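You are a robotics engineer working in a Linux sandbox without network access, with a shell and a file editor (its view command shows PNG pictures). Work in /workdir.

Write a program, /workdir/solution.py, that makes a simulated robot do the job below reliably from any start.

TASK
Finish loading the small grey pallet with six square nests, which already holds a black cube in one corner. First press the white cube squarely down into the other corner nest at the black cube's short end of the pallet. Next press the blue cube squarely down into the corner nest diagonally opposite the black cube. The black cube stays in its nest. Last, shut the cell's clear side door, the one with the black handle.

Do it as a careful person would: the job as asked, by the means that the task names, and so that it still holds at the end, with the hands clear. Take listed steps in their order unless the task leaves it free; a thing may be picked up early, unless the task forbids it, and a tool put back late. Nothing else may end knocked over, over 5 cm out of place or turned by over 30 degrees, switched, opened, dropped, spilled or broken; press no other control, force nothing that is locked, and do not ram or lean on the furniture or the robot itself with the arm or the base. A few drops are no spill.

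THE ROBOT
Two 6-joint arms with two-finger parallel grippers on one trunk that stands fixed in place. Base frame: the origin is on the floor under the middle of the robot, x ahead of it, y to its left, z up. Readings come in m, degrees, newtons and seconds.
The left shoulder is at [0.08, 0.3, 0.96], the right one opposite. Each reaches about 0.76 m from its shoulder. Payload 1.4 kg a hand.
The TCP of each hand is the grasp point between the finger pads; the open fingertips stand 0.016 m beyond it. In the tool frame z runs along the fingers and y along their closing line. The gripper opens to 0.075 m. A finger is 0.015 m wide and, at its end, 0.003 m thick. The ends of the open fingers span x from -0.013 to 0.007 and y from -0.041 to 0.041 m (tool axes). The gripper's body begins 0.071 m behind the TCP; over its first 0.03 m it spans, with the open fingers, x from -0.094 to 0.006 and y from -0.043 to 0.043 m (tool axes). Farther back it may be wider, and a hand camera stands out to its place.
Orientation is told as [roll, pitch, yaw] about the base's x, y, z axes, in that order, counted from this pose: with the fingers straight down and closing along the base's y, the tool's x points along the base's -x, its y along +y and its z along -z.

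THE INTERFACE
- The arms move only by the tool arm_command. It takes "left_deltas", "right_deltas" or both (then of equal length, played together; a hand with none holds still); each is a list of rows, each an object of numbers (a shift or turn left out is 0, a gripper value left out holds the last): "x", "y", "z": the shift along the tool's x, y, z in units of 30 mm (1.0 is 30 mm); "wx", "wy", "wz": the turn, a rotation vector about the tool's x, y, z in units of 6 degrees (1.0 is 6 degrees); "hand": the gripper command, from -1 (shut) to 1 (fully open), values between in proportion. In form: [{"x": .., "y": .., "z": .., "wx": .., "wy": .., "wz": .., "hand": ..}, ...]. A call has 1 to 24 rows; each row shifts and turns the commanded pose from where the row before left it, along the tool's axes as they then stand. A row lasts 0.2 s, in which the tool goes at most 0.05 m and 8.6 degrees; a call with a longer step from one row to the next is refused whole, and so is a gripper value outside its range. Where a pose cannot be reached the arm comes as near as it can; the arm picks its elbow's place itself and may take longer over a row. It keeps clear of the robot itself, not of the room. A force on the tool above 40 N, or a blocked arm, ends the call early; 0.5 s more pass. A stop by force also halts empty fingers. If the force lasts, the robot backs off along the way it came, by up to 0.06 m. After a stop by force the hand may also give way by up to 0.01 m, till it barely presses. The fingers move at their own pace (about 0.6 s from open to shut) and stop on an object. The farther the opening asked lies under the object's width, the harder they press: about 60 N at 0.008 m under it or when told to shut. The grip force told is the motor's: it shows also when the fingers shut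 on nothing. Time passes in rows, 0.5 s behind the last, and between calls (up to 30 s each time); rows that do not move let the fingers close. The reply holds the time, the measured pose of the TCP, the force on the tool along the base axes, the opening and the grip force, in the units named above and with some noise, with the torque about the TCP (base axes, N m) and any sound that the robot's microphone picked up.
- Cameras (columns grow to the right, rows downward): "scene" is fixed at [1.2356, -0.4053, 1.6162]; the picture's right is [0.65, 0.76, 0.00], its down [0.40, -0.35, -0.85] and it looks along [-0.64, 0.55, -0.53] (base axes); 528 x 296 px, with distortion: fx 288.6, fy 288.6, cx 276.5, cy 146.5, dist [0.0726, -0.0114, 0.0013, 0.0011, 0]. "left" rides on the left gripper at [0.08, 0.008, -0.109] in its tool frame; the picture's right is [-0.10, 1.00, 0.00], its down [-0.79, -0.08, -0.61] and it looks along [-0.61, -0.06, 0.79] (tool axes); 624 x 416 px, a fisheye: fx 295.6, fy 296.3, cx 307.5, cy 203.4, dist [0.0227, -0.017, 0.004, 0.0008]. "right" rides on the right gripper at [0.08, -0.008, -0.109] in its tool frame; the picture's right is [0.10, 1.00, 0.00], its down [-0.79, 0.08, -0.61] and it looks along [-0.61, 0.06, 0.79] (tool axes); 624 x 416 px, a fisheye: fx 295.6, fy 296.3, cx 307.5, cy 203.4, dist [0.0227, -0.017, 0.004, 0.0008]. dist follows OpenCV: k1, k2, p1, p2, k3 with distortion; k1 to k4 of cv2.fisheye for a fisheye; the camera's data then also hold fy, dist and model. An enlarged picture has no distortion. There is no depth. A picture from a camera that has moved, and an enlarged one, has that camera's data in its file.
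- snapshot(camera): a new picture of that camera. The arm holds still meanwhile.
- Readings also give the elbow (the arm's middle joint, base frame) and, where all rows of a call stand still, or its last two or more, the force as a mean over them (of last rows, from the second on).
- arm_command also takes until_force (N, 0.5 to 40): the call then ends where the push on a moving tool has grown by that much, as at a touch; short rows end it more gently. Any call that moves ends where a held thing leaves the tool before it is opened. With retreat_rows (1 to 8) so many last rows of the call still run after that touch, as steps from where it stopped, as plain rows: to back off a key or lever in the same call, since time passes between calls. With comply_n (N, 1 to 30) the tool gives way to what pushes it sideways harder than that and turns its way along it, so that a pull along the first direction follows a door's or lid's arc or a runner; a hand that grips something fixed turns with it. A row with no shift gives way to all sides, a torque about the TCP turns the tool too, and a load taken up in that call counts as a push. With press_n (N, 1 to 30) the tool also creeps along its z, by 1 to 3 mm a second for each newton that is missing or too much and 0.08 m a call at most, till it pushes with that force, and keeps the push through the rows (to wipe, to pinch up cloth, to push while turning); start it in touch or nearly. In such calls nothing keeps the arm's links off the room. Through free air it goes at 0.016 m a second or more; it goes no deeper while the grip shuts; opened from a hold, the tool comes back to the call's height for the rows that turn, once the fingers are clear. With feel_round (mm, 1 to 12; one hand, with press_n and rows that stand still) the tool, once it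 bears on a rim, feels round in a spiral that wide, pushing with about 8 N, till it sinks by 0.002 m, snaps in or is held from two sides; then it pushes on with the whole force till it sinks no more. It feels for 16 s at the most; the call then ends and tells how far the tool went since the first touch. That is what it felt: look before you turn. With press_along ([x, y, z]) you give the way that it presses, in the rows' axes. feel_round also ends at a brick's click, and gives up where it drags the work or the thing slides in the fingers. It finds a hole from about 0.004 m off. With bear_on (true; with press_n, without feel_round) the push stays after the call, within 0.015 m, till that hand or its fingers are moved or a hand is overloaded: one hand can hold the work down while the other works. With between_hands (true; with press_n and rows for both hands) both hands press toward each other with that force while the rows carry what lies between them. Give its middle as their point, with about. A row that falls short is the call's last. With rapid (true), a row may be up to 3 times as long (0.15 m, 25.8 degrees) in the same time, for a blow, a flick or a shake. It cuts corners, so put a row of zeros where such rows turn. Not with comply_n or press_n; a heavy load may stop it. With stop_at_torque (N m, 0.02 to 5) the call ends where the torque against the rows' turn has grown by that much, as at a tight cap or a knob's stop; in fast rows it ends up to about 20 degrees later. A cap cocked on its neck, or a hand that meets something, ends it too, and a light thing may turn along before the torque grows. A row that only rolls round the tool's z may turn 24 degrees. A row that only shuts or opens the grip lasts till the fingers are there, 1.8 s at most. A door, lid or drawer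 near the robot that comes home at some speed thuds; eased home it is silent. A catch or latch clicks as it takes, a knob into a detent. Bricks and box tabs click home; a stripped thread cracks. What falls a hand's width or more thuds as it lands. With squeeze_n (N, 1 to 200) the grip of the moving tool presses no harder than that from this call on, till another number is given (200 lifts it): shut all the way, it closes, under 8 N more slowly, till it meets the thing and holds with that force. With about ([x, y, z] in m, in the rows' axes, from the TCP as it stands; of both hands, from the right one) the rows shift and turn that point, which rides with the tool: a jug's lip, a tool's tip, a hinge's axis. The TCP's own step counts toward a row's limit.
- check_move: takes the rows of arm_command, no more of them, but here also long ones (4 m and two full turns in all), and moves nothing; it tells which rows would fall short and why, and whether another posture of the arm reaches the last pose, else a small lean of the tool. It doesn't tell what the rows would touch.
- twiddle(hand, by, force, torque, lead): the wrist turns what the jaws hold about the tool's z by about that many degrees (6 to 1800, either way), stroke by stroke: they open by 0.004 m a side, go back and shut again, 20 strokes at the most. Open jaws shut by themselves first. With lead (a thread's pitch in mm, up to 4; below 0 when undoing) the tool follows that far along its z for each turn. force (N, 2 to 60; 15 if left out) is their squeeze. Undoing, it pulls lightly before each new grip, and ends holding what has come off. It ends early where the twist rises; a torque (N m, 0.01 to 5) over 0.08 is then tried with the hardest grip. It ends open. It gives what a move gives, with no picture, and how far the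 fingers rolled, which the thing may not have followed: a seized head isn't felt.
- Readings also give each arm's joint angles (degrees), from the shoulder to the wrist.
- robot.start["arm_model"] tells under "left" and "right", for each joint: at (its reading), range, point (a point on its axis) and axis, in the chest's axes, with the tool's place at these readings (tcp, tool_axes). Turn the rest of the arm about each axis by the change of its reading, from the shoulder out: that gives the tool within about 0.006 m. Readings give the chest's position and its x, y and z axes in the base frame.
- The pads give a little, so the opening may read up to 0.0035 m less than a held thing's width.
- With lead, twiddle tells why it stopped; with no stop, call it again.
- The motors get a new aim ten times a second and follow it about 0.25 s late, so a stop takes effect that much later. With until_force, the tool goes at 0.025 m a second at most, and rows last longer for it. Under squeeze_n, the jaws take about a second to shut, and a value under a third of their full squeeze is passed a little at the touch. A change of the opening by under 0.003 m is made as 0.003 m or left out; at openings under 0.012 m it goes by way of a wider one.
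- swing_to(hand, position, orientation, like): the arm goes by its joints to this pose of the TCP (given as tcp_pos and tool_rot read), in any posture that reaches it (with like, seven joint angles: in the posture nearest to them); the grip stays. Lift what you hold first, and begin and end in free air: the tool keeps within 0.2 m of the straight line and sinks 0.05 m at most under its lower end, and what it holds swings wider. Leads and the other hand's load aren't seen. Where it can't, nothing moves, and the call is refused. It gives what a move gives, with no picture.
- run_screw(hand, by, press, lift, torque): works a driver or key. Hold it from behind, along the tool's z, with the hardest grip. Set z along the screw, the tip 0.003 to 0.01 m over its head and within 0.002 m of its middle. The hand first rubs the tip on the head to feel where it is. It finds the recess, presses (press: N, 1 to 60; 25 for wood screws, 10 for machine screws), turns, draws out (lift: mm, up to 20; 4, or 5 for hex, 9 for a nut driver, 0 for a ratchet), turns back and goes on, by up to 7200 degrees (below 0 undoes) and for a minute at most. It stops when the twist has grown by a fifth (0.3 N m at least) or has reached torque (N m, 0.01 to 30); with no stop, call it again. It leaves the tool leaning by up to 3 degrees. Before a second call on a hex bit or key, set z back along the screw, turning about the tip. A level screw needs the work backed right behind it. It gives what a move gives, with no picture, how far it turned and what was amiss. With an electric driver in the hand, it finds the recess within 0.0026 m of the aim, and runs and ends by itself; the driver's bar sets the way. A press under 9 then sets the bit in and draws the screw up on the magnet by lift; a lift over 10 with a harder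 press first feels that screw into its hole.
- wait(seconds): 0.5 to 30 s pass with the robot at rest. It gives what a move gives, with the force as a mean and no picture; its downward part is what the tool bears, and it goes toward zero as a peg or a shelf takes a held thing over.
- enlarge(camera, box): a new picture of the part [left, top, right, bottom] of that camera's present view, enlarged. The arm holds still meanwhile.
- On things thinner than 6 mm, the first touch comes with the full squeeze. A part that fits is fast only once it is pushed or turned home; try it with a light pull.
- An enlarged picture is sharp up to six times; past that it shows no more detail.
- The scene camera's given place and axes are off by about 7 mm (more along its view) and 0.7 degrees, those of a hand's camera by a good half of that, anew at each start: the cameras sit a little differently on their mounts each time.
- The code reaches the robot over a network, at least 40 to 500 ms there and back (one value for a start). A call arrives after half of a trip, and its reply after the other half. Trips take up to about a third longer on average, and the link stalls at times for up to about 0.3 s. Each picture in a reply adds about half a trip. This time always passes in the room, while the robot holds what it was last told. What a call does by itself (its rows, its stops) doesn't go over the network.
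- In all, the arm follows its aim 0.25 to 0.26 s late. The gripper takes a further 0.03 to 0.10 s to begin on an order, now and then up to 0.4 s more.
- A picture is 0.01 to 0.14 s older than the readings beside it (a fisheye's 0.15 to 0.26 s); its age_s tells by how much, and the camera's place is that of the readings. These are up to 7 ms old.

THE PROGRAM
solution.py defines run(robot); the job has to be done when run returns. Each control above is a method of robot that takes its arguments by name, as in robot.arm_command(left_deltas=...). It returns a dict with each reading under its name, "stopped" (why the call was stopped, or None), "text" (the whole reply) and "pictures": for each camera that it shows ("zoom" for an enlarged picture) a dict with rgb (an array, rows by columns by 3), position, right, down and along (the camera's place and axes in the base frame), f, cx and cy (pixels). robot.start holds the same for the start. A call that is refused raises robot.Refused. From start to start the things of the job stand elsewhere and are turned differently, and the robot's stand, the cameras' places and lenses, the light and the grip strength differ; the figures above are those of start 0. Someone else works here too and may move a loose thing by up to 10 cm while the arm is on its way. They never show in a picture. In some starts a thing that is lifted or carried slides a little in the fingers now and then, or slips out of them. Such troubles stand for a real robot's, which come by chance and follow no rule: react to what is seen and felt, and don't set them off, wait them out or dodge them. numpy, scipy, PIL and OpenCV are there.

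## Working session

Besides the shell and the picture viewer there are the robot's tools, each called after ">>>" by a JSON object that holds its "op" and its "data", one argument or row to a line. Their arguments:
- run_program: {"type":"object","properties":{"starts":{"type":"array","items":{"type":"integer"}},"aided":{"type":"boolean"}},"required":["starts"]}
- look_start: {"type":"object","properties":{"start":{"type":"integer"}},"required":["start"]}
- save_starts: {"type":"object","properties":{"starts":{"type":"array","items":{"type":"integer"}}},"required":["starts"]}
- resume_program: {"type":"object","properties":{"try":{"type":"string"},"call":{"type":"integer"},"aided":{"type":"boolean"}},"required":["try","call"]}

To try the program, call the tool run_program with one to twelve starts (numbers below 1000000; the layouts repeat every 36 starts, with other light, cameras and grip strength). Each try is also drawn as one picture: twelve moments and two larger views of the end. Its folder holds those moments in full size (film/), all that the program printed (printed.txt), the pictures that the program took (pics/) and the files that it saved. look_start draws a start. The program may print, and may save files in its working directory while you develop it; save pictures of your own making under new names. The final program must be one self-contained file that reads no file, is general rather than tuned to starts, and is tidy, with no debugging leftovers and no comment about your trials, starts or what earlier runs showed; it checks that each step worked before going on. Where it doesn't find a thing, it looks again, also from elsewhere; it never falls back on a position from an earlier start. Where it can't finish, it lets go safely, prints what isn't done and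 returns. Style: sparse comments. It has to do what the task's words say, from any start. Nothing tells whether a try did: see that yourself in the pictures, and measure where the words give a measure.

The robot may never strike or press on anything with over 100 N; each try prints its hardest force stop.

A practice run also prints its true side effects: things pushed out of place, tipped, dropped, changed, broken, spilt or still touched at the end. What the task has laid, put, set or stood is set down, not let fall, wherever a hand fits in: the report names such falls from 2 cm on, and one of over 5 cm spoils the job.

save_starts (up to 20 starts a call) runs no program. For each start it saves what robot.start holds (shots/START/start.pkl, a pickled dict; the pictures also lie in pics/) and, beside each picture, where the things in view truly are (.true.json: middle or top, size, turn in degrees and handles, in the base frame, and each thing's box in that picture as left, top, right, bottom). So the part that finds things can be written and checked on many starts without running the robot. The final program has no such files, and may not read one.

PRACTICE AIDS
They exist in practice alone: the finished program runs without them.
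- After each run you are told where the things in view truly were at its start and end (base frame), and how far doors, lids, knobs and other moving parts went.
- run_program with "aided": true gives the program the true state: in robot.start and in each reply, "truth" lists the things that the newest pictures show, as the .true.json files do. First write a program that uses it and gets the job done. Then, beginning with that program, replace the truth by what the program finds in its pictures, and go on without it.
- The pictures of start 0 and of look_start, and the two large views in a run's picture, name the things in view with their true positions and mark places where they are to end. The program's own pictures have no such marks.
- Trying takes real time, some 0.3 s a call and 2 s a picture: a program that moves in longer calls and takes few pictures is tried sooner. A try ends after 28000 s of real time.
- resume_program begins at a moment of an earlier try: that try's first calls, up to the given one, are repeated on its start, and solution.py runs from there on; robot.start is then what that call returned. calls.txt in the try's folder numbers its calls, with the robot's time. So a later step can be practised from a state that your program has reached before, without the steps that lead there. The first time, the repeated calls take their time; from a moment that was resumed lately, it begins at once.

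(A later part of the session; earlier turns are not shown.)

>>> {"op": "run_program", "data": {
  "starts": [342090,944984,903333,70151,262536,614547,633809,425694,327127,920552,204405,125999]
}}

```text
start 342090: the program ran to its end; ended at 202 s after 112 calls; force stops 0; side effects: none; picture: runs/045_start342090/film.png
truly, at the start (base frame, m): cube middle [0.523, -0.018, 0.892], turned 130.0 degrees; pallet front left nest top [0.606, -0.084, 0.885], turned -45.0 degrees; cube middle [0.696, -0.245, 0.892], turned -96.0 degrees; pallet front right nest top [0.665, -0.144, 0.885], turned -45.0 degrees; clear guard door middle [0.797, 0.41, 1.258], turned to 12.0 degrees (shut 0.0, open 95.0); cube pallet middle [0.651, -0.099, 0.886], turned -45.0 degrees; cube middle [0.636, -0.054, 0.897], turned -45.0 degrees; pen middle [0.569, -0.074, 0.615], turned -49.0 degrees; pen drawer middle [0.698, -0.177, 0.64], slid to 0.0 (shut 0.0, open 0.4); sticky notes middle [0.735, -0.24, 0.614], turned -40.0 degrees
truly, at the end (base frame, m): cube middle [0.608, -0.084, 0.897], turned 135.0 degrees; pallet front left nest top [0.607, -0.084, 0.885], turned -45.0 degrees; cube middle [0.667, -0.142, 0.897], turned -45.0 degrees; pallet front right nest top [0.667, -0.143, 0.885], turned -45.0 degrees; clear guard door middle [0.848, 0.347, 1.258], turned to -0.0 degrees (shut 0.0, open 95.0)
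truly, parts that move: clear guard door turns from 0 (shut) to 95 (open) degrees: 12 at the start, -0 to 12 on the way, -0 at the end; pen drawer slides from 0 (shut) to 400 (open) mm: 0 at the start, 0 to 0 on the way, 0 at the end; wavy front clamp lever turns from 0 (shut) to 90 (open) degrees: -0 at the start, -0 to -0 on the way, -0 at the end; wavy rear clamp lever turns from 0 (shut) to 90 (open) degrees: -0 at the start, -0 to -0 on the way, -0 at the end; spiral front clamp lever turns from 0 (shut) to 90 (open) degrees: -0 at the start, -0 to -0 on the way, -0 at the end; spiral rear clamp lever turns from 0 (shut) to 90 (open) degrees: -0 at the start, -0 to -0 on the way, -0 at the end
Done.

start 944984: the program ran to its end; ended at 188 s after 97 calls; force stops 0; side effects: none; picture: runs/045_start944984/film.png
truly, at the start (base frame, m): cube middle [0.566, 0.006, 0.892], turned 34.0 degrees; pallet front left nest top [0.561, -0.081, 0.885], turned -45.0 degrees; cube middle [0.703, -0.253, 0.892], turned 105.0 degrees; pallet front right nest top [0.62, -0.141, 0.885], turned -45.0 degrees; clear guard door middle [0.797, 0.41, 1.258], turned to 12.0 degrees (shut 0.0, open 95.0); cube pallet middle [0.605, -0.096, 0.886], turned -45.0 degrees; cube middle [0.59, -0.052, 0.897], turned -45.0 degrees; pen middle [0.569, -0.074, 0.615], turned -49.0 degrees; pen drawer middle [0.698, -0.177, 0.64], slid to 0.0 (shut 0.0, open 0.4)
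truly, at the end (base frame, m): cube middle [0.562, -0.08, 0.897], turned 46.0 degrees; pallet front left nest top [0.561, -0.081, 0.885], turned -45.0 degrees; cube middle [0.622, -0.14, 0.897], turned 135.0 degrees; pallet front right nest top [0.621, -0.14, 0.885], turned -45.0 degrees; clear guard door middle [0.848, 0.347, 1.258], turned to -0.0 degrees (shut 0.0, open 95.0); cube pallet middle [0.606, -0.095, 0.886], turned -45.0 degrees; cube middle [0.591, -0.051, 0.897], turned -45.0 degrees
truly, parts that move: clear guard door turns from 0 (shut) to 95 (open) degrees: 12 at the start, -0 to 12 on the way, -0 at the end; pen drawer slides from 0 (shut) to 400 (open) mm: 0 at the start, 0 to 0 on the way, 0 at the end; wavy front clamp lever turns from 0 (shut) to 90 (open) degrees: -0 at the start, -0 to -0 on the way, -0 at the end; wavy rear clamp lever turns from 0 (shut) to 90 (open) degrees: -0 at the start, -0 to -0 on the way, -0 at the end; spiral front clamp lever turns from 0 (shut) to 90 (open) degrees: -0 at the start, -0 to -0 on the way, -0 at the end; spiral rear clamp lever turns from 0 (shut) to 90 (open) degrees: -0 at the start, -0 to -0 on the way, -0 at the end; cube drawer slides from 0 (shut) to 400 (open) mm: 0 at the start, 0 to 0 on the way, 0 at the end
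Done.

start 903333: the program ran to its end; ended at 178 s after 90 calls; force stops 0; side effects: none; picture: runs/045_start903333/film.png
truly, at the start (base frame, m): cube middle [0.52, 0.002, 0.892], turned -85.0 degrees; pallet front left nest top [0.566, -0.086, 0.885], turned -45.0 degrees; cube middle [0.687, -0.209, 0.892], turned -66.0 degrees; pallet front right nest top [0.625, -0.146, 0.885], turned -45.0 degrees; clear guard door middle [0.797, 0.41, 1.258], turned to 12.0 degrees (shut 0.0, open 95.0); cube pallet middle [0.61, -0.101, 0.886], turned -45.0 degrees; cube middle [0.595, -0.057, 0.897], turned -45.0 degrees; pen middle [0.569, -0.074, 0.615], turned -49.0 degrees; pen drawer middle [0.698, -0.177, 0.64], slid to 0.0 (shut 0.0, open 0.4); sticky notes middle [0.735, -0.24, 0.614], turned -40.0 degrees
truly, at the end (base frame, m): cube middle [0.568, -0.086, 0.897], turned -45.0 degrees; pallet front left nest top [0.567, -0.086, 0.885], turned -45.0 degrees; cube middle [0.627, -0.144, 0.897], turned -44.0 degrees; pallet front right nest top [0.626, -0.145, 0.885], turned -45.0 degrees; clear guard door middle [0.848, 0.347, 1.258], turned to -0.0 degrees (shut 0.0, open 95.0); cube pallet middle [0.611, -0.101, 0.886], turned -45.0 degrees; cube middle [0.596, -0.056, 0.897], turned -45.0 degrees
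truly, parts that move: clear guard door turns from 0 (shut) to 95 (open) degrees: 12 at the start, -0 to 12 on the way, -0 at the end; pen drawer slides from 0 (shut) to 400 (open) mm: 0 at the start, 0 to 0 on the way, 0 at the end; wavy front clamp lever turns from 0 (shut) to 90 (open) degrees: -0 at the start, -0 to -0 on the way, -0 at the end; wavy rear clamp lever turns from 0 (shut) to 90 (open) degrees: -0 at the start, -0 to -0 on the way, -0 at the end; spiral front clamp lever turns from 0 (shut) to 90 (open) degrees: -0 at the start, -0 to -0 on the way, -0 at the end; cube drawer slides from 0 (shut) to 400 (open) mm: 0 at the start, 0 to 0 on the way, 0 at the end
Done.

start 70151: the program ran to its end; ended at 212 s after 115 calls; force stops 0; side effects: none; picture: runs/045_start70151/film.png
truly, at the start (base frame, m): cube middle [0.535, 0.065, 0.892], turned -38.0 degrees; pallet front left nest top [0.561, -0.011, 0.885], turned -45.0 degrees; cube middle [0.716, -0.192, 0.892], turned -144.0 degrees; pallet front right nest top [0.62, -0.07, 0.885], turned -45.0 degrees; clear guard door middle [0.797, 0.481, 1.258], turned to 12.0 degrees (shut 0.0, open 95.0); cube pallet middle [0.605, -0.025, 0.886], turned -45.0 degrees; cube middle [0.59, 0.019, 0.897], turned -45.0 degrees; pen middle [0.569, -0.003, 0.615], turned -49.0 degrees; pen drawer middle [0.698, -0.106, 0.64], slid to 0.0 (shut 0.0, open 0.4)
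truly, at the end (base frame, m): cube middle [0.562, -0.01, 0.897], turned -44.0 degrees; pallet front left nest top [0.561, -0.01, 0.885], turned -45.0 degrees; cube middle [0.622, -0.069, 0.897], turned -135.0 degrees; pallet front right nest top [0.621, -0.069, 0.885], turned -45.0 degrees; clear guard door middle [0.848, 0.418, 1.258], turned to -0.0 degrees (shut 0.0, open 95.0)
truly, parts that move: clear guard door turns from 0 (shut) to 95 (open) degrees: 12 at the start, -0 to 12 on the way, -0 at the end; pen drawer slides from 0 (shut) to 400 (open) mm: 0 at the start, 0 to 0 on the way, 0 at the end; wavy front clamp lever turns from 0 (shut) to 90 (open) degrees: -0 at the start, -0 to -0 on the way, -0 at the end; wavy rear clamp lever turns from 0 (shut) to 90 (open) degrees: -0 at the start, -0 to -0 on the way, -0 at the end; spiral front clamp lever turns from 0 (shut) to 90 (open) degrees: -0 at the start, -0 to -0 on the way, -0 at the end; spiral rear clamp lever turns from 0 (shut) to 90 (open) degrees: -0 at the start, -0 to -0 on the way, -0 at the end; cube drawer slides from 0 (shut) to 400 (open) mm: 0 at the start, 0 to 0 on the way, 0 at the end; main switch turns from 0 (shut) to 90 (open) degrees: 90 at the start, 90 to 90 on the way, 90 at the end
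Done.

start 262536: the program ran to its end; ended at 260 s after 111 calls; force stops 0; side effects: none; picture: runs/045_start262536/film.png
truly, at the start (base frame, m): cube middle [0.549, 0.087, 0.892], turned -78.0 degrees; pallet front left nest top [0.601, -0.018, 0.885], turned -45.0 degrees; cube middle [0.705, -0.146, 0.892], turned 78.0 degrees; pallet front right nest top [0.66, -0.078, 0.885], turned -45.0 degrees; clear guard door middle [0.797, 0.481, 1.258], turned to 12.0 degrees (shut 0.0, open 95.0); cube pallet middle [0.646, -0.033, 0.886], turned -45.0 degrees; cube middle [0.631, 0.011, 0.897], turned -45.0 degrees; pen middle [0.569, -0.003, 0.615], turned -49.0 degrees; pen drawer middle [0.698, -0.106, 0.64], slid to 0.0 (shut 0.0, open 0.4)
truly, at the end (base frame, m): cube middle [0.603, -0.017, 0.897], turned -45.0 degrees; pallet front left nest top [0.603, -0.018, 0.885], turned -45.0 degrees; cube middle [0.664, -0.077, 0.897], turned 134.0 degrees; pallet front right nest top [0.662, -0.077, 0.885], turned -45.0 degrees; clear guard door middle [0.848, 0.418, 1.258], turned to -0.0 degrees (shut 0.0, open 95.0)
truly, parts that move: clear guard door turns from 0 (shut) to 95 (open) degrees: 12 at the start, -0 to 12 on the way, -0 at the end; pen drawer slides from 0 (shut) to 400 (open) mm: 0 at the start, 0 to 0 on the way, 0 at the end; wavy front clamp lever turns from 0 (shut) to 90 (open) degrees: -0 at the start, -0 to -0 on the way, -0 at the end; wavy rear clamp lever turns from 0 (shut) to 90 (open) degrees: -0 at the start, -0 to -0 on the way, -0 at the end; spiral front clamp lever turns from 0 (shut) to 90 (open) degrees: -0 at the start, -0 to -0 on the way, -0 at the end; spiral rear clamp lever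 turns from 0 (shut) to 90 (open) degrees: -0 at the start, -0 to -0 on the way, -0 at the end; cube drawer slides from 0 (shut) to 400 (open) mm: 0 at the start, 0 to 0 on the way, 0 at the end
Done.

start 614547: the program ran to its end; ended at 245 s after 105 calls; force stops 0; side effects: none; picture: runs/045_start614547/film.png
truly, at the start (base frame, m): cube middle [0.595, -0.019, 0.892], turned 3.0 degrees; pallet front left nest top [0.651, -0.11, 0.885], turned -45.0 degrees; cube middle [0.73, -0.29, 0.892], turned 27.0 degrees; pallet front right nest top [0.711, -0.169, 0.885], turned -45.0 degrees; clear guard door middle [0.833, 0.375, 1.258], turned to 12.0 degrees (shut 0.0, open 95.0); cube pallet middle [0.696, -0.124, 0.886], turned -45.0 degrees; cube middle [0.681, -0.08, 0.897], turned -45.0 degrees; pen drawer middle [0.733, -0.212, 0.64], slid to 0.0 (shut 0.0, open 0.4)
truly, at the end (base frame, m): cube middle [0.65, -0.097, 0.897], turned 25.0 degrees; pallet front left nest top [0.65, -0.098, 0.885], turned -62.0 degrees; cube middle [0.69, -0.172, 0.897], turned 27.0 degrees; pallet front right nest top [0.689, -0.172, 0.885], turned -62.0 degrees; clear guard door middle [0.883, 0.312, 1.258], turned to -0.0 degrees (shut 0.0, open 95.0)
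truly, parts that move: clear guard door turns from 0 (shut) to 95 (open) degrees: 12 at the start, -0 to 12 on the way, -0 at the end; pen drawer slides from 0 (shut) to 400 (open) mm: 0 at the start, 0 to 0 on the way, 0 at the end; wavy front clamp lever turns from 0 (shut) to 90 (open) degrees: -0 at the start, -0 to -0 on the way, -0 at the end; wavy rear clamp lever turns from 0 (shut) to 90 (open) degrees: -0 at the start, -0 to -0 on the way, -0 at the end; spiral front clamp lever turns from 0 (shut) to 90 (open) degrees: -0 at the start, -0 to -0 on the way, -0 at the end
Done.

start 633809: the program ran to its end; ended at 237 s after 107 calls; force stops 0; side effects: none; picture: runs/045_start633809/film.png
truly, at the start (base frame, m): cube middle [0.588, -0.014, 0.892], turned -30.0 degrees; pallet front left nest top [0.594, -0.115, 0.885], turned -45.0 degrees; cube middle [0.733, -0.27, 0.892], turned 54.0 degrees; pallet front right nest top [0.653, -0.174, 0.885], turned -45.0 degrees; clear guard door middle [0.833, 0.375, 1.258], turned to 12.0 degrees (shut 0.0, open 95.0); cube pallet middle [0.639, -0.129, 0.886], turned -45.0 degrees; cube middle [0.624, -0.085, 0.897], turned -45.0 degrees; pen drawer middle [0.733, -0.212, 0.64], slid to 0.0 (shut 0.0, open 0.4)
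truly, at the end (base frame, m): cube middle [0.596, -0.114, 0.897], turned -45.0 degrees; pallet front left nest top [0.595, -0.114, 0.885], turned -45.0 degrees; cube middle [0.655, -0.173, 0.897], turned 135.0 degrees; pallet front right nest top [0.654, -0.174, 0.885], turned -45.0 degrees; clear guard door middle [0.883, 0.312, 1.258], turned to -0.0 degrees (shut 0.0, open 95.0); cube pallet middle [0.64, -0.129, 0.886], turned -45.0 degrees; cube middle [0.625, -0.084, 0.897], turned -45.0 degrees
truly, parts that move: clear guard door turns from 0 (shut) to 95 (open) degrees: 12 at the start, -0 to 12 on the way, -0 at the end; pen drawer slides from 0 (shut) to 400 (open) mm: 0 at the start, 0 to 0 on the way, 0 at the end; wavy front clamp lever turns from 0 (shut) to 90 (open) degrees: -0 at the start, -0 to -0 on the way, -0 at the end; wavy rear clamp lever turns from 0 (shut) to 90 (open) degrees: -0 at the start, -0 to -0 on the way, -0 at the end; spiral front clamp lever turns from 0 (shut) to 90 (open) degrees: -0 at the start, -0 to -0 on the way, -0 at the end; spiral rear clamp lever turns from 0 (shut) to 90 (open) degrees: -0 at the start, -0 to -0 on the way, -0 at the end; cube drawer slides from 0 (shut) to 400 (open) mm: 0 at the start, 0 to 0 on the way, 0 at the end
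Done.

start 425694: the program ran to its end; ended at 230 s after 112 calls; force stops 0; side effects: none; picture: runs/045_start425694/film.png
truly, at the start (base frame, m): cube middle [0.566, -0.175, 0.892], turned 10.0 degrees; pallet front left nest top [0.612, -0.29, 0.885], turned -45.0 degrees; cube middle [0.677, -0.416, 0.892], turned 67.0 degrees; pallet front right nest top [0.672, -0.349, 0.885], turned -45.0 degrees; clear guard door middle [0.797, 0.198, 1.258], turned to 12.0 degrees (shut 0.0, open 95.0); cube middle [0.642, -0.26, 0.897], turned -45.0 degrees; cube pallet middle [0.657, -0.305, 0.886], turned -45.0 degrees
truly, at the end (base frame, m): cube middle [0.606, -0.272, 0.897], turned 26.0 degrees; pallet front left nest top [0.606, -0.273, 0.885], turned -62.0 degrees; cube middle [0.646, -0.348, 0.897], turned 118.0 degrees; pallet front right nest top [0.645, -0.347, 0.885], turned -62.0 degrees; clear guard door middle [0.848, 0.135, 1.258], turned to -0.0 degrees (shut 0.0, open 95.0); cube pallet middle [0.644, -0.3, 0.886], turned -62.0 degrees; cube middle [0.643, -0.254, 0.897], turned -62.0 degrees
truly, parts that move: clear guard door turns from 0 (shut) to 95 (open) degrees: 12 at the start, -0 to 12 on the way, -0 at the end; wavy front clamp lever turns from 0 (shut) to 90 (open) degrees: -0 at the start, -0 to -0 on the way, -0 at the end; wavy rear clamp lever turns from 0 (shut) to 90 (open) degrees: -0 at the start, -0 to -0 on the way, -0 at the end; spiral front clamp lever turns from 0 (shut) to 90 (open) degrees: -0 at the start, -0 to -0 on the way, -0 at the end; spiral rear clamp lever turns from 0 (shut) to 90 (open) degrees: -0 at the start, -0 to -0 on the way, -0 at the end; pen drawer slides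 from 0 (shut) to 400 (open) mm: 0 at the start, 0 to 0 on the way, 0 at the end
Done.

start 327127: the program ran to its end; ended at 215 s after 113 calls; force stops 0; side effects: none; picture: runs/045_start327127/film.png
truly, at the start (base frame, m): cube middle [0.582, 0.064, 0.892], turned 137.0 degrees; pallet front left nest top [0.607, -0.013, 0.885], turned -45.0 degrees; cube middle [0.716, -0.185, 0.892], turned -50.0 degrees; pallet front right nest top [0.666, -0.072, 0.885], turned -45.0 degrees; clear guard door middle [0.797, 0.481, 1.258], turned to 12.0 degrees (shut 0.0, open 95.0); cube pallet middle [0.651, -0.028, 0.886], turned -45.0 degrees; cube middle [0.636, 0.017, 0.897], turned -45.0 degrees; pen middle [0.569, -0.003, 0.615], turned -49.0 degrees; pen drawer middle [0.698, -0.106, 0.64], slid to 0.0 (shut 0.0, open 0.4)
truly, at the end (base frame, m): cube middle [0.609, -0.012, 0.897], turned 136.0 degrees; pallet front left nest top [0.607, -0.012, 0.885], turned -45.0 degrees; cube middle [0.668, -0.072, 0.897], turned -45.0 degrees; pallet front right nest top [0.667, -0.072, 0.885], turned -45.0 degrees; clear guard door middle [0.848, 0.418, 1.258], turned to -0.0 degrees (shut 0.0, open 95.0)
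truly, parts that move: clear guard door turns from 0 (shut) to 95 (open) degrees: 12 at the start, -0 to 12 on the way, -0 at the end; pen drawer slides from 0 (shut) to 400 (open) mm: 0 at the start, 0 to 0 on the way, 0 at the end; wavy front clamp lever turns from 0 (shut) to 90 (open) degrees: -0 at the start, -0 to -0 on the way, -0 at the end; wavy rear clamp lever turns from 0 (shut) to 90 (open) degrees: -0 at the start, -0 to -0 on the way, -0 at the end; spiral front clamp lever turns from 0 (shut) to 90 (open) degrees: -0 at the start, -0 to -0 on the way, -0 at the end; spiral rear clamp lever turns from 0 (shut) to 90 (open) degrees: -0 at the start, -0 to -0 on the way, -0 at the end
Done.

start 920552: the program ran to its end; ended at 196 s after 93 calls; force stops 0; side effects: none; picture: runs/045_start920552/film.png
truly, at the start (base frame, m): cube middle [0.506, -0.036, 0.892], turned -79.0 degrees; pallet front left nest top [0.585, -0.105, 0.885], turned -45.0 degrees; cube middle [0.699, -0.274, 0.892], turned 38.0 degrees; pallet front right nest top [0.644, -0.165, 0.885], turned -45.0 degrees; clear guard door middle [0.797, 0.41, 1.258], turned to 12.0 degrees (shut 0.0, open 95.0); cube pallet middle [0.629, -0.12, 0.886], turned -45.0 degrees; cube middle [0.614, -0.076, 0.897], turned -45.0 degrees; pen drawer middle [0.698, -0.177, 0.64], slid to 0.0 (shut 0.0, open 0.4); sticky notes middle [0.735, -0.24, 0.614], turned -40.0 degrees
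truly, at the end (base frame, m): cube middle [0.585, -0.106, 0.897], turned -45.0 degrees; pallet front left nest top [0.585, -0.105, 0.885], turned -45.0 degrees; cube middle [0.644, -0.164, 0.897], turned 44.0 degrees; pallet front right nest top [0.644, -0.165, 0.885], turned -45.0 degrees; clear guard door middle [0.848, 0.347, 1.258], turned to -0.0 degrees (shut 0.0, open 95.0); cube pallet middle [0.629, -0.12, 0.886], turned -45.0 degrees; cube middle [0.614, -0.076, 0.897], turned -45.0 degrees
truly, parts that move: clear guard door turns from 0 (shut) to 95 (open) degrees: 12 at the start, -0 to 12 on the way, -0 at the end; pen drawer slides from 0 (shut) to 400 (open) mm: 0 at the start, 0 to 0 on the way, 0 at the end; wavy front clamp lever turns from 0 (shut) to 90 (open) degrees: -0 at the start, -0 to -0 on the way, -0 at the end; wavy rear clamp lever turns from 0 (shut) to 90 (open) degrees: -0 at the start, -0 to -0 on the way, -0 at the end; spiral front clamp lever turns from 0 (shut) to 90 (open) degrees: -0 at the start, -0 to -0 on the way, -0 at the end; cube drawer slides from 0 (shut) to 400 (open) mm: 0 at the start, 0 to 0 on the way, 0 at the end; spiral rear clamp lever turns from 0 (shut) to 90 (open) degrees: -0 at the start, -0 to -0 on the way, -0 at the end
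Done.

start 204405: the program ran to its end; ended at 238 s after 114 calls; force stops 0; side effects: none; picture: runs/045_start204405/film.png
truly, at the start (base frame, m): cube middle [0.544, 0.028, 0.892], turned -81.0 degrees; pallet front left nest top [0.612, -0.078, 0.885], turned -45.0 degrees; cube middle [0.735, -0.25, 0.892], turned -22.0 degrees; pallet front right nest top [0.672, -0.137, 0.885], turned -45.0 degrees; clear guard door middle [0.797, 0.41, 1.258], turned to 12.0 degrees (shut 0.0, open 95.0); cube pallet middle [0.657, -0.093, 0.886], turned -45.0 degrees; cube middle [0.642, -0.048, 0.897], turned -45.0 degrees; pen middle [0.569, -0.074, 0.615], turned -49.0 degrees; pen drawer middle [0.698, -0.177, 0.64], slid to 0.0 (shut 0.0, open 0.4); sticky notes middle [0.735, -0.24, 0.614], turned -40.0 degrees
truly, at the end (base frame, m): cube middle [0.614, -0.077, 0.897], turned -45.0 degrees; pallet front left nest top [0.613, -0.077, 0.885], turned -45.0 degrees; cube middle [0.672, -0.137, 0.897], turned 45.0 degrees; pallet front right nest top [0.672, -0.137, 0.885], turned -45.0 degrees; clear guard door middle [0.848, 0.347, 1.258], turned to -0.0 degrees (shut 0.0, open 95.0)
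truly, parts that move: clear guard door turns from 0 (shut) to 95 (open) degrees: 12 at the start, -0 to 12 on the way, -0 at the end; pen drawer slides from 0 (shut) to 400 (open) mm: 0 at the start, 0 to 0 on the way, 0 at the end; wavy front clamp lever turns from 0 (shut) to 90 (open) degrees: -0 at the start, -0 to -0 on the way, -0 at the end; wavy rear clamp lever turns from 0 (shut) to 90 (open) degrees: -0 at the start, -0 to -0 on the way, -0 at the end; spiral front clamp lever turns from 0 (shut) to 90 (open) degrees: -0 at the start, -0 to -0 on the way, -0 at the end; spiral rear clamp lever turns from 0 (shut) to 90 (open) degrees: -0 at the start, -0 to -0 on the way, -0 at the end
Done.

start 125999: the program ran to its end; ended at 208 s after 108 calls; force stops 0; side effects: none; picture: runs/045_start125999/film.png
truly, at the start (base frame, m): cube middle [0.571, 0.035, 0.892], turned 3.0 degrees; pallet front left nest top [0.563, -0.083, 0.885], turned -45.0 degrees; cube middle [0.672, -0.223, 0.892], turned -72.0 degrees; pallet front right nest top [0.622, -0.143, 0.885], turned -45.0 degrees; clear guard door middle [0.797, 0.41, 1.258], turned to 12.0 degrees (shut 0.0, open 95.0); cube pallet middle [0.607, -0.098, 0.886], turned -45.0 degrees; cube middle [0.593, -0.054, 0.897], turned -45.0 degrees; pen middle [0.569, -0.074, 0.615], turned -49.0 degrees; pen drawer middle [0.698, -0.177, 0.64], slid to 0.0 (shut 0.0, open 0.4); sticky notes middle [0.735, -0.24, 0.614], turned -40.0 degrees
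truly, at the end (base frame, m): cube middle [0.563, -0.084, 0.897], turned -45.0 degrees; pallet front left nest top [0.563, -0.083, 0.885], turned -45.0 degrees; cube middle [0.624, -0.143, 0.897], turned -45.0 degrees; pallet front right nest top [0.622, -0.143, 0.885], turned -45.0 degrees; clear guard door middle [0.848, 0.347, 1.258], turned to -0.0 degrees (shut 0.0, open 95.0); cube pallet middle [0.608, -0.098, 0.886], turned -45.0 degrees; cube middle [0.593, -0.054, 0.897], turned -45.0 degrees
truly, parts that move: clear guard door turns from 0 (shut) to 95 (open) degrees: 12 at the start, -0 to 12 on the way, -0 at the end; pen drawer slides from 0 (shut) to 400 (open) mm: 0 at the start, 0 to 0 on the way, 0 at the end; wavy front clamp lever turns from 0 (shut) to 90 (open) degrees: -0 at the start, -0 to -0 on the way, -0 at the end; wavy rear clamp lever turns from 0 (shut) to 90 (open) degrees: -0 at the start, -0 to -0 on the way, -0 at the end; spiral front clamp lever turns from 0 (shut) to 90 (open) degrees: -0 at the start, -0 to -0 on the way, -0 at the end; spiral rear clamp lever turns from 0 (shut) to 90 (open) degrees: -0 at the start, -0 to -0 on the way, -0 at the end; cube drawer slides from 0 (shut) to 400 (open) mm: 0 at the start, 0 to 0 on the way, 0 at the end
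Setback: the white cube is not seen in the fingers
Done.
```

```bash
cd /workdir && cmp solution.py dev/final_044.py && wc -l solution.py && cat runs/045_start125999/printed.txt | head -50 && ls runs/045_start125999/pics | grep png | head -100 && cat runs/045_start125999/calls.txt | head -120
```

```text
1763 solution.py
Setback: the white cube is not seen in the fingers
Done.
000_left.png
000_right.png
000_scene.png
004_scene.png
005_zoom.png
007_right.png
012_right.png
015_right.png
016_zoom.png
018_right.png
020_right.png
022_zoom.png
025_right.png
026_zoom.png
028_right.png
031_right.png
043_right.png
047_right.png
049_right.png
050_zoom.png
053_right.png
055_right.png
056_zoom.png
059_right.png
060_zoom.png
062_right.png
065_right.png
067_right.png
076_right.png
077_zoom.png
081_right.png
083_right.png
084_zoom.png
087_right.png
089_right.png
090_zoom.png
092_right.png
093_zoom.png
096_right.png
098_right.png
106_right.png
107_zoom.png
111_right.png
115_left.png
132_left.png
1 3.7 s arm_command
2 7.5 s arm_command
3 7.7 s snapshot
4 8.6 s enlarge
5 12.5 s arm_command
6 12.8 s snapshot
7 31.8 s arm_command
8 34.9 s arm_command
9 35.1 s snapshot
10 39.0 s arm_command
11 39.2 s snapshot
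12 39.5 s enlarge
13 41.9 s arm_command
14 42.1 s snapshot
15 43.9 s arm_command
16 44.1 s snapshot
17 44.4 s enlarge
18 49.9 s arm_command
19 50.1 s snapshot
20 50.4 s enlarge
21 52.0 s arm_command
22 52.2 s snapshot
23 55.2 s arm_command
24 55.4 s snapshot
25 59.5 s arm_command
26 61.0 s arm_command
27 62.5 s arm_command
28 63.6 s arm_command
29 66.2 s arm_command
30 67.5 s arm_command
31 69.8 s arm_command
32 71.3 s arm_command
33 71.5 s snapshot
34 75.7 s arm_command
35 77.8 s arm_command
36 78.0 s snapshot
37 81.8 s arm_command
38 82.0 s snapshot
39 82.4 s enlarge
40 84.8 s arm_command
41 85.0 s snapshot
42 86.3 s arm_command
43 86.6 s snapshot
44 86.9 s enlarge
45 90.4 s arm_command
46 90.7 s snapshot
47 91.1 s enlarge
48 94.6 s arm_command
49 94.8 s snapshot
50 99.0 s arm_command
51 99.2 s snapshot
52 101.1 s arm_command
53 101.4 s snapshot
54 102.9 s arm_command
55 104.8 s arm_command
56 106.7 s arm_command
57 109.4 s arm_command
58 110.5 s arm_command
59 113.2 s arm_command
60 113.4 s snapshot
61 113.8 s enlarge
62 115.9 s arm_command
63 118.6 s arm_command
64 118.8 s snapshot
65 122.9 s arm_command
66 123.1 s snapshot
67 123.5 s enlarge
68 125.9 s arm_command
69 126.2 s snapshot
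70 127.5 s arm_command
71 127.7 s snapshot
72 128.0 s enlarge
73 131.5 s arm_command
74 131.7 s snapshot
75 132.1 s enlarge
76 135.7 s arm_command
77 135.9 s snapshot
78 137.9 s arm_command
79 138.1 s snapshot
80 139.8 s arm_command
81 141.7 s arm_command
82 143.6 s arm_command
83 146.5 s arm_command
84 147.7 s arm_command
85 150.4 s arm_command
86 150.6 s snapshot
87 151.1 s enlarge
88 153.8 s arm_command
89 155.1 s arm_command
90 155.3 s snapshot
91 160.4 s arm_command
92 163.8 s arm_command
93 164.0 s snapshot
94 176.0 s arm_command
95 179.1 s arm_command
96 184.9 s arm_command
97 186.0 s arm_command
98 188.4 s arm_command
99 189.9 s arm_command
100 191.4 s arm_command
101 192.9 s arm_command
102 194.4 s arm_command
103 195.9 s arm_command
104 198.6 s arm_command
105 202.1 s arm_command
106 203.4 s arm_command
107 203.6 s snapshot
108 207.5 s arm_command
```

```bash
cd /workdir && ls runs | sed 's/.*_start//' | sort -n | uniq | tr '\n' ' '; cat dev/m.py
```

```text
0 1 2 3 4 5 6 7 8 9 12 13 15 16 18 20 21 22 23 25 28 32 35 39 46 52 54 55 61 62 65 70 218 220 221 222 224 227 228 230 231 232 233 237 239 240 243 244 246 250 263 288 289 290 291 292 293 294 295 296 297 298 299 300 301 302 303 304 305 306 307 308 309 310 311 312 313 314 315 316 317 318 319 320 321 322 323 1024 5029 12014 24098 36022 70151 72011 79177 107004 108009 122403 125999 183538 204405 250012 262536 279144 327127 342090 358490 360001 425694 467934 474459 504019 565603 614547 633809 648809 720008 851477 900004 903333 920552 944984 999970 import sys,cv2,numpy as np,glob
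run,cols,w=sys.argv[1],int(sys.argv[2]),int(sys.argv[3]); ims=[]
for n in sys.argv[4:]:
    f=glob.glob('/workdir/runs/%s/pics/%03d_*.png'%(run,int(n)))[0]; im=cv2.imread(f); h=w*2//3
    s=min(w/im.shape[1],h/im.shape[0]); im=cv2.resize(im,None,fx=s,fy=s,interpolation=cv2.INTER_AREA); c=np.zeros((h,w,3),np.uint8); c[:im.shape[0],:im.shape[1]]=im[:h,:w]
    cv2.putText(c,n,(5,25),0,.8,(0,0,255),2); ims.append(c)
while len(ims)%cols: ims.append(ims[0]*0)
cv2.imwrite('/workdir/dev/v.png',np.vstack([np.hstack(ims[i:i+cols]) for i in range(0,len(ims),cols)]))
```

```bash
cd /workdir && python3 dev/m.py 045_start125999 4 400 22 25 26 28 31 43 47 49 50 53 55 56 && grep -n "not seen in the fingers" -B40 -A10 solution.py | head -120
```

```text
1092-        doubt = (0.004, 0.004, height), (tilt, tilt, 5)
1093-        if not self.fit_cube(view, cube, *doubt, span=0.005 + 2 * shift, least=0.5 if self.on_pallet(cube) else 0.38):
1094-            self.seated.discard(cube.name)
1095-            if not self.search_cube(view, cube, cube.pose.p, 0.14):
1096-                cube.pose = None
1097-                raise Trouble('the %s cube is not where it was' % cube.name)
1098-        if closely:
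1099-            self.fit_cube(arm.close_up(view, cube.pose.p, 0.03), cube, *doubt)
1100-        seen = cube.pose
1101-        if not (locked or self.on_pallet(cube)) and seen.apart(known)[0] < 0.003 + 2 * shift:
1102-            cube.pose = Pose(known.p, seen.R)
1103-        self.settle(cube)
1104-        if not locked:
1105-            arm.learn(arm.pose.shifted(cube.pose.p - seen.p))
1106-
1107-    def measure_load(self, arm, closely=False):
1108-        """Sees how the held cube sits in the fingers; tells whether the view is tied to the pallet."""
1109-        arm.check_load()
1110-        view, locked = self.look(arm)
1111-        cube = arm.load.cube
1112-        bores = Bores(cube.name, cube.pose)
1113-        share = fit(view, [bores], [Freedom(bores, 0.0006, 0)], 3)[0]
1114-        if closely or share < 0.7 or bores.pose.apart(cube.pose)[0] > 0.0005:
1115-            self.fit_load(arm, arm.close_up(view, cube.pose.p, 0.04))
1116-        return locked
1117-
1118-    def fit_load(self, arm, view):
1119-        """Finds the held cube anew. It is taken to have tipped only where that fits better than a slide."""
1120-        cube, held = arm.load.cube, arm.load.cube.pose
1121-        lifted = held.p[2] > TABLE + CUBE / 2 + 0.003
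1122-        share = self.fit_cube(view, cube, 0.003, (0.7, 0.7, 2), span=0.009, least=0.55 if lifted else 0.42)
1123-        found, slide = [(share, cube.pose)], abs(cube.pose.p[2] - held.p[2]) if share else 1.0
1124-        if lifted and share < 0.85 and slide > 0.001:
1125-            for tip in (-9, 9, -18, 18, -28, 28):
1126-                cube.pose = Pose(held.p, rot(arm.pose.R[:, 1], tip) @ held.R)
1127-                share = self.fit_cube(view, cube, 0.003, (3, 3, 2), span=0.009, least=0.55)
1128-                if share and abs(cube.pose.p[2] - held.p[2]) < slide:
1129-                    found.append((share - 0.1 - 0.004 * abs(tip), cube.pose))
1130-        share, cube.pose = max(found, key=lambda f: f[0])
1131-        if not share:
1132:            raise Trouble('the %s cube is not seen in the fingers' % cube.name)
1133-        arm.load.grip = cube.pose.inverse() @ arm.pose
1134-
1135-
1136-class Load:
1137-    """A cube in a hand: grip is the hand's pose as seen from the cube, whose x axis points away from the hand."""
1138-
1139-    def __init__(self, cube, arm):
1140-        hand = cube.pose.inverse() @ arm.pose
1141-        across = unit(hand.R[:, 1] * LEVEL)
1142-        self.cube, self.origin = cube, cube.pose @ flat(across * (across @ hand.p), heading(across) - 90)
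```

View /workdir/dev/v.png

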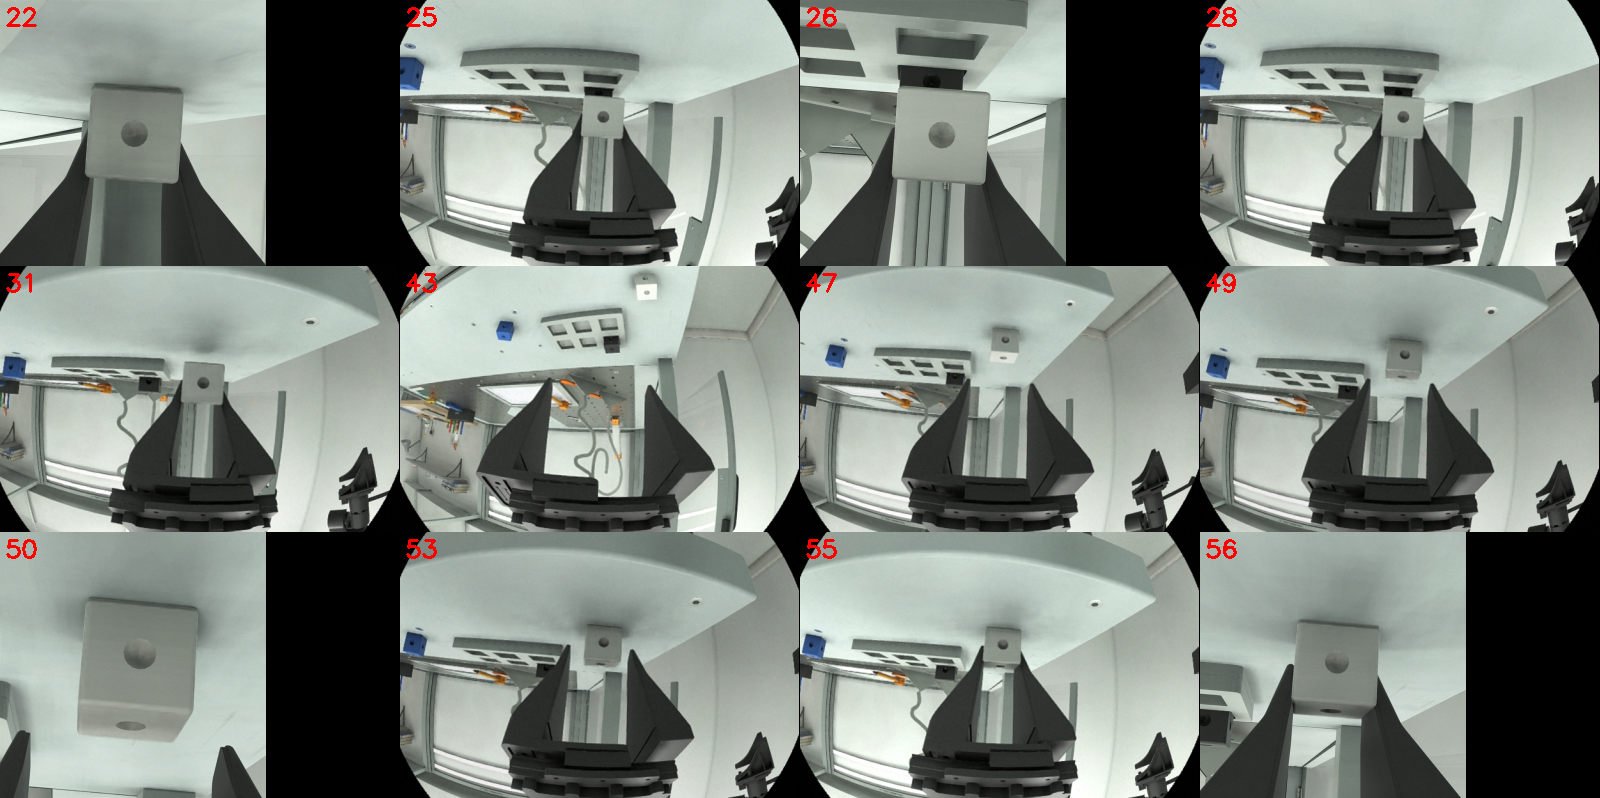

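```bash
cd /workdir && ls runs/045_start125999; python3 - <<'E'
import glob,re
used={int(re.sub(r'.*_start','',d)) for d in glob.glob('runs/*_start*') if re.sub(r'.*_start','',d).isdigit()}
ks=[1777,3901,6113,8269,10427,13001,15331,17203,19447,21871,23909,26711]
L=[16,25,26,22,11,9,28,1,19,8,4,34]
s=[36*k+l for k,l in zip(ks,L)]
print(s,[x in used for x in s])
E
```

```text
calls.txt
film
film.png
pics
printed.txt
solution.py
[63988, 140461, 220094, 297706, 375383, 468045, 551944, 619309, 700111, 787364, 860728, 961630] [False, False, False, False, False, False, False, False, False, False, False, False]
```

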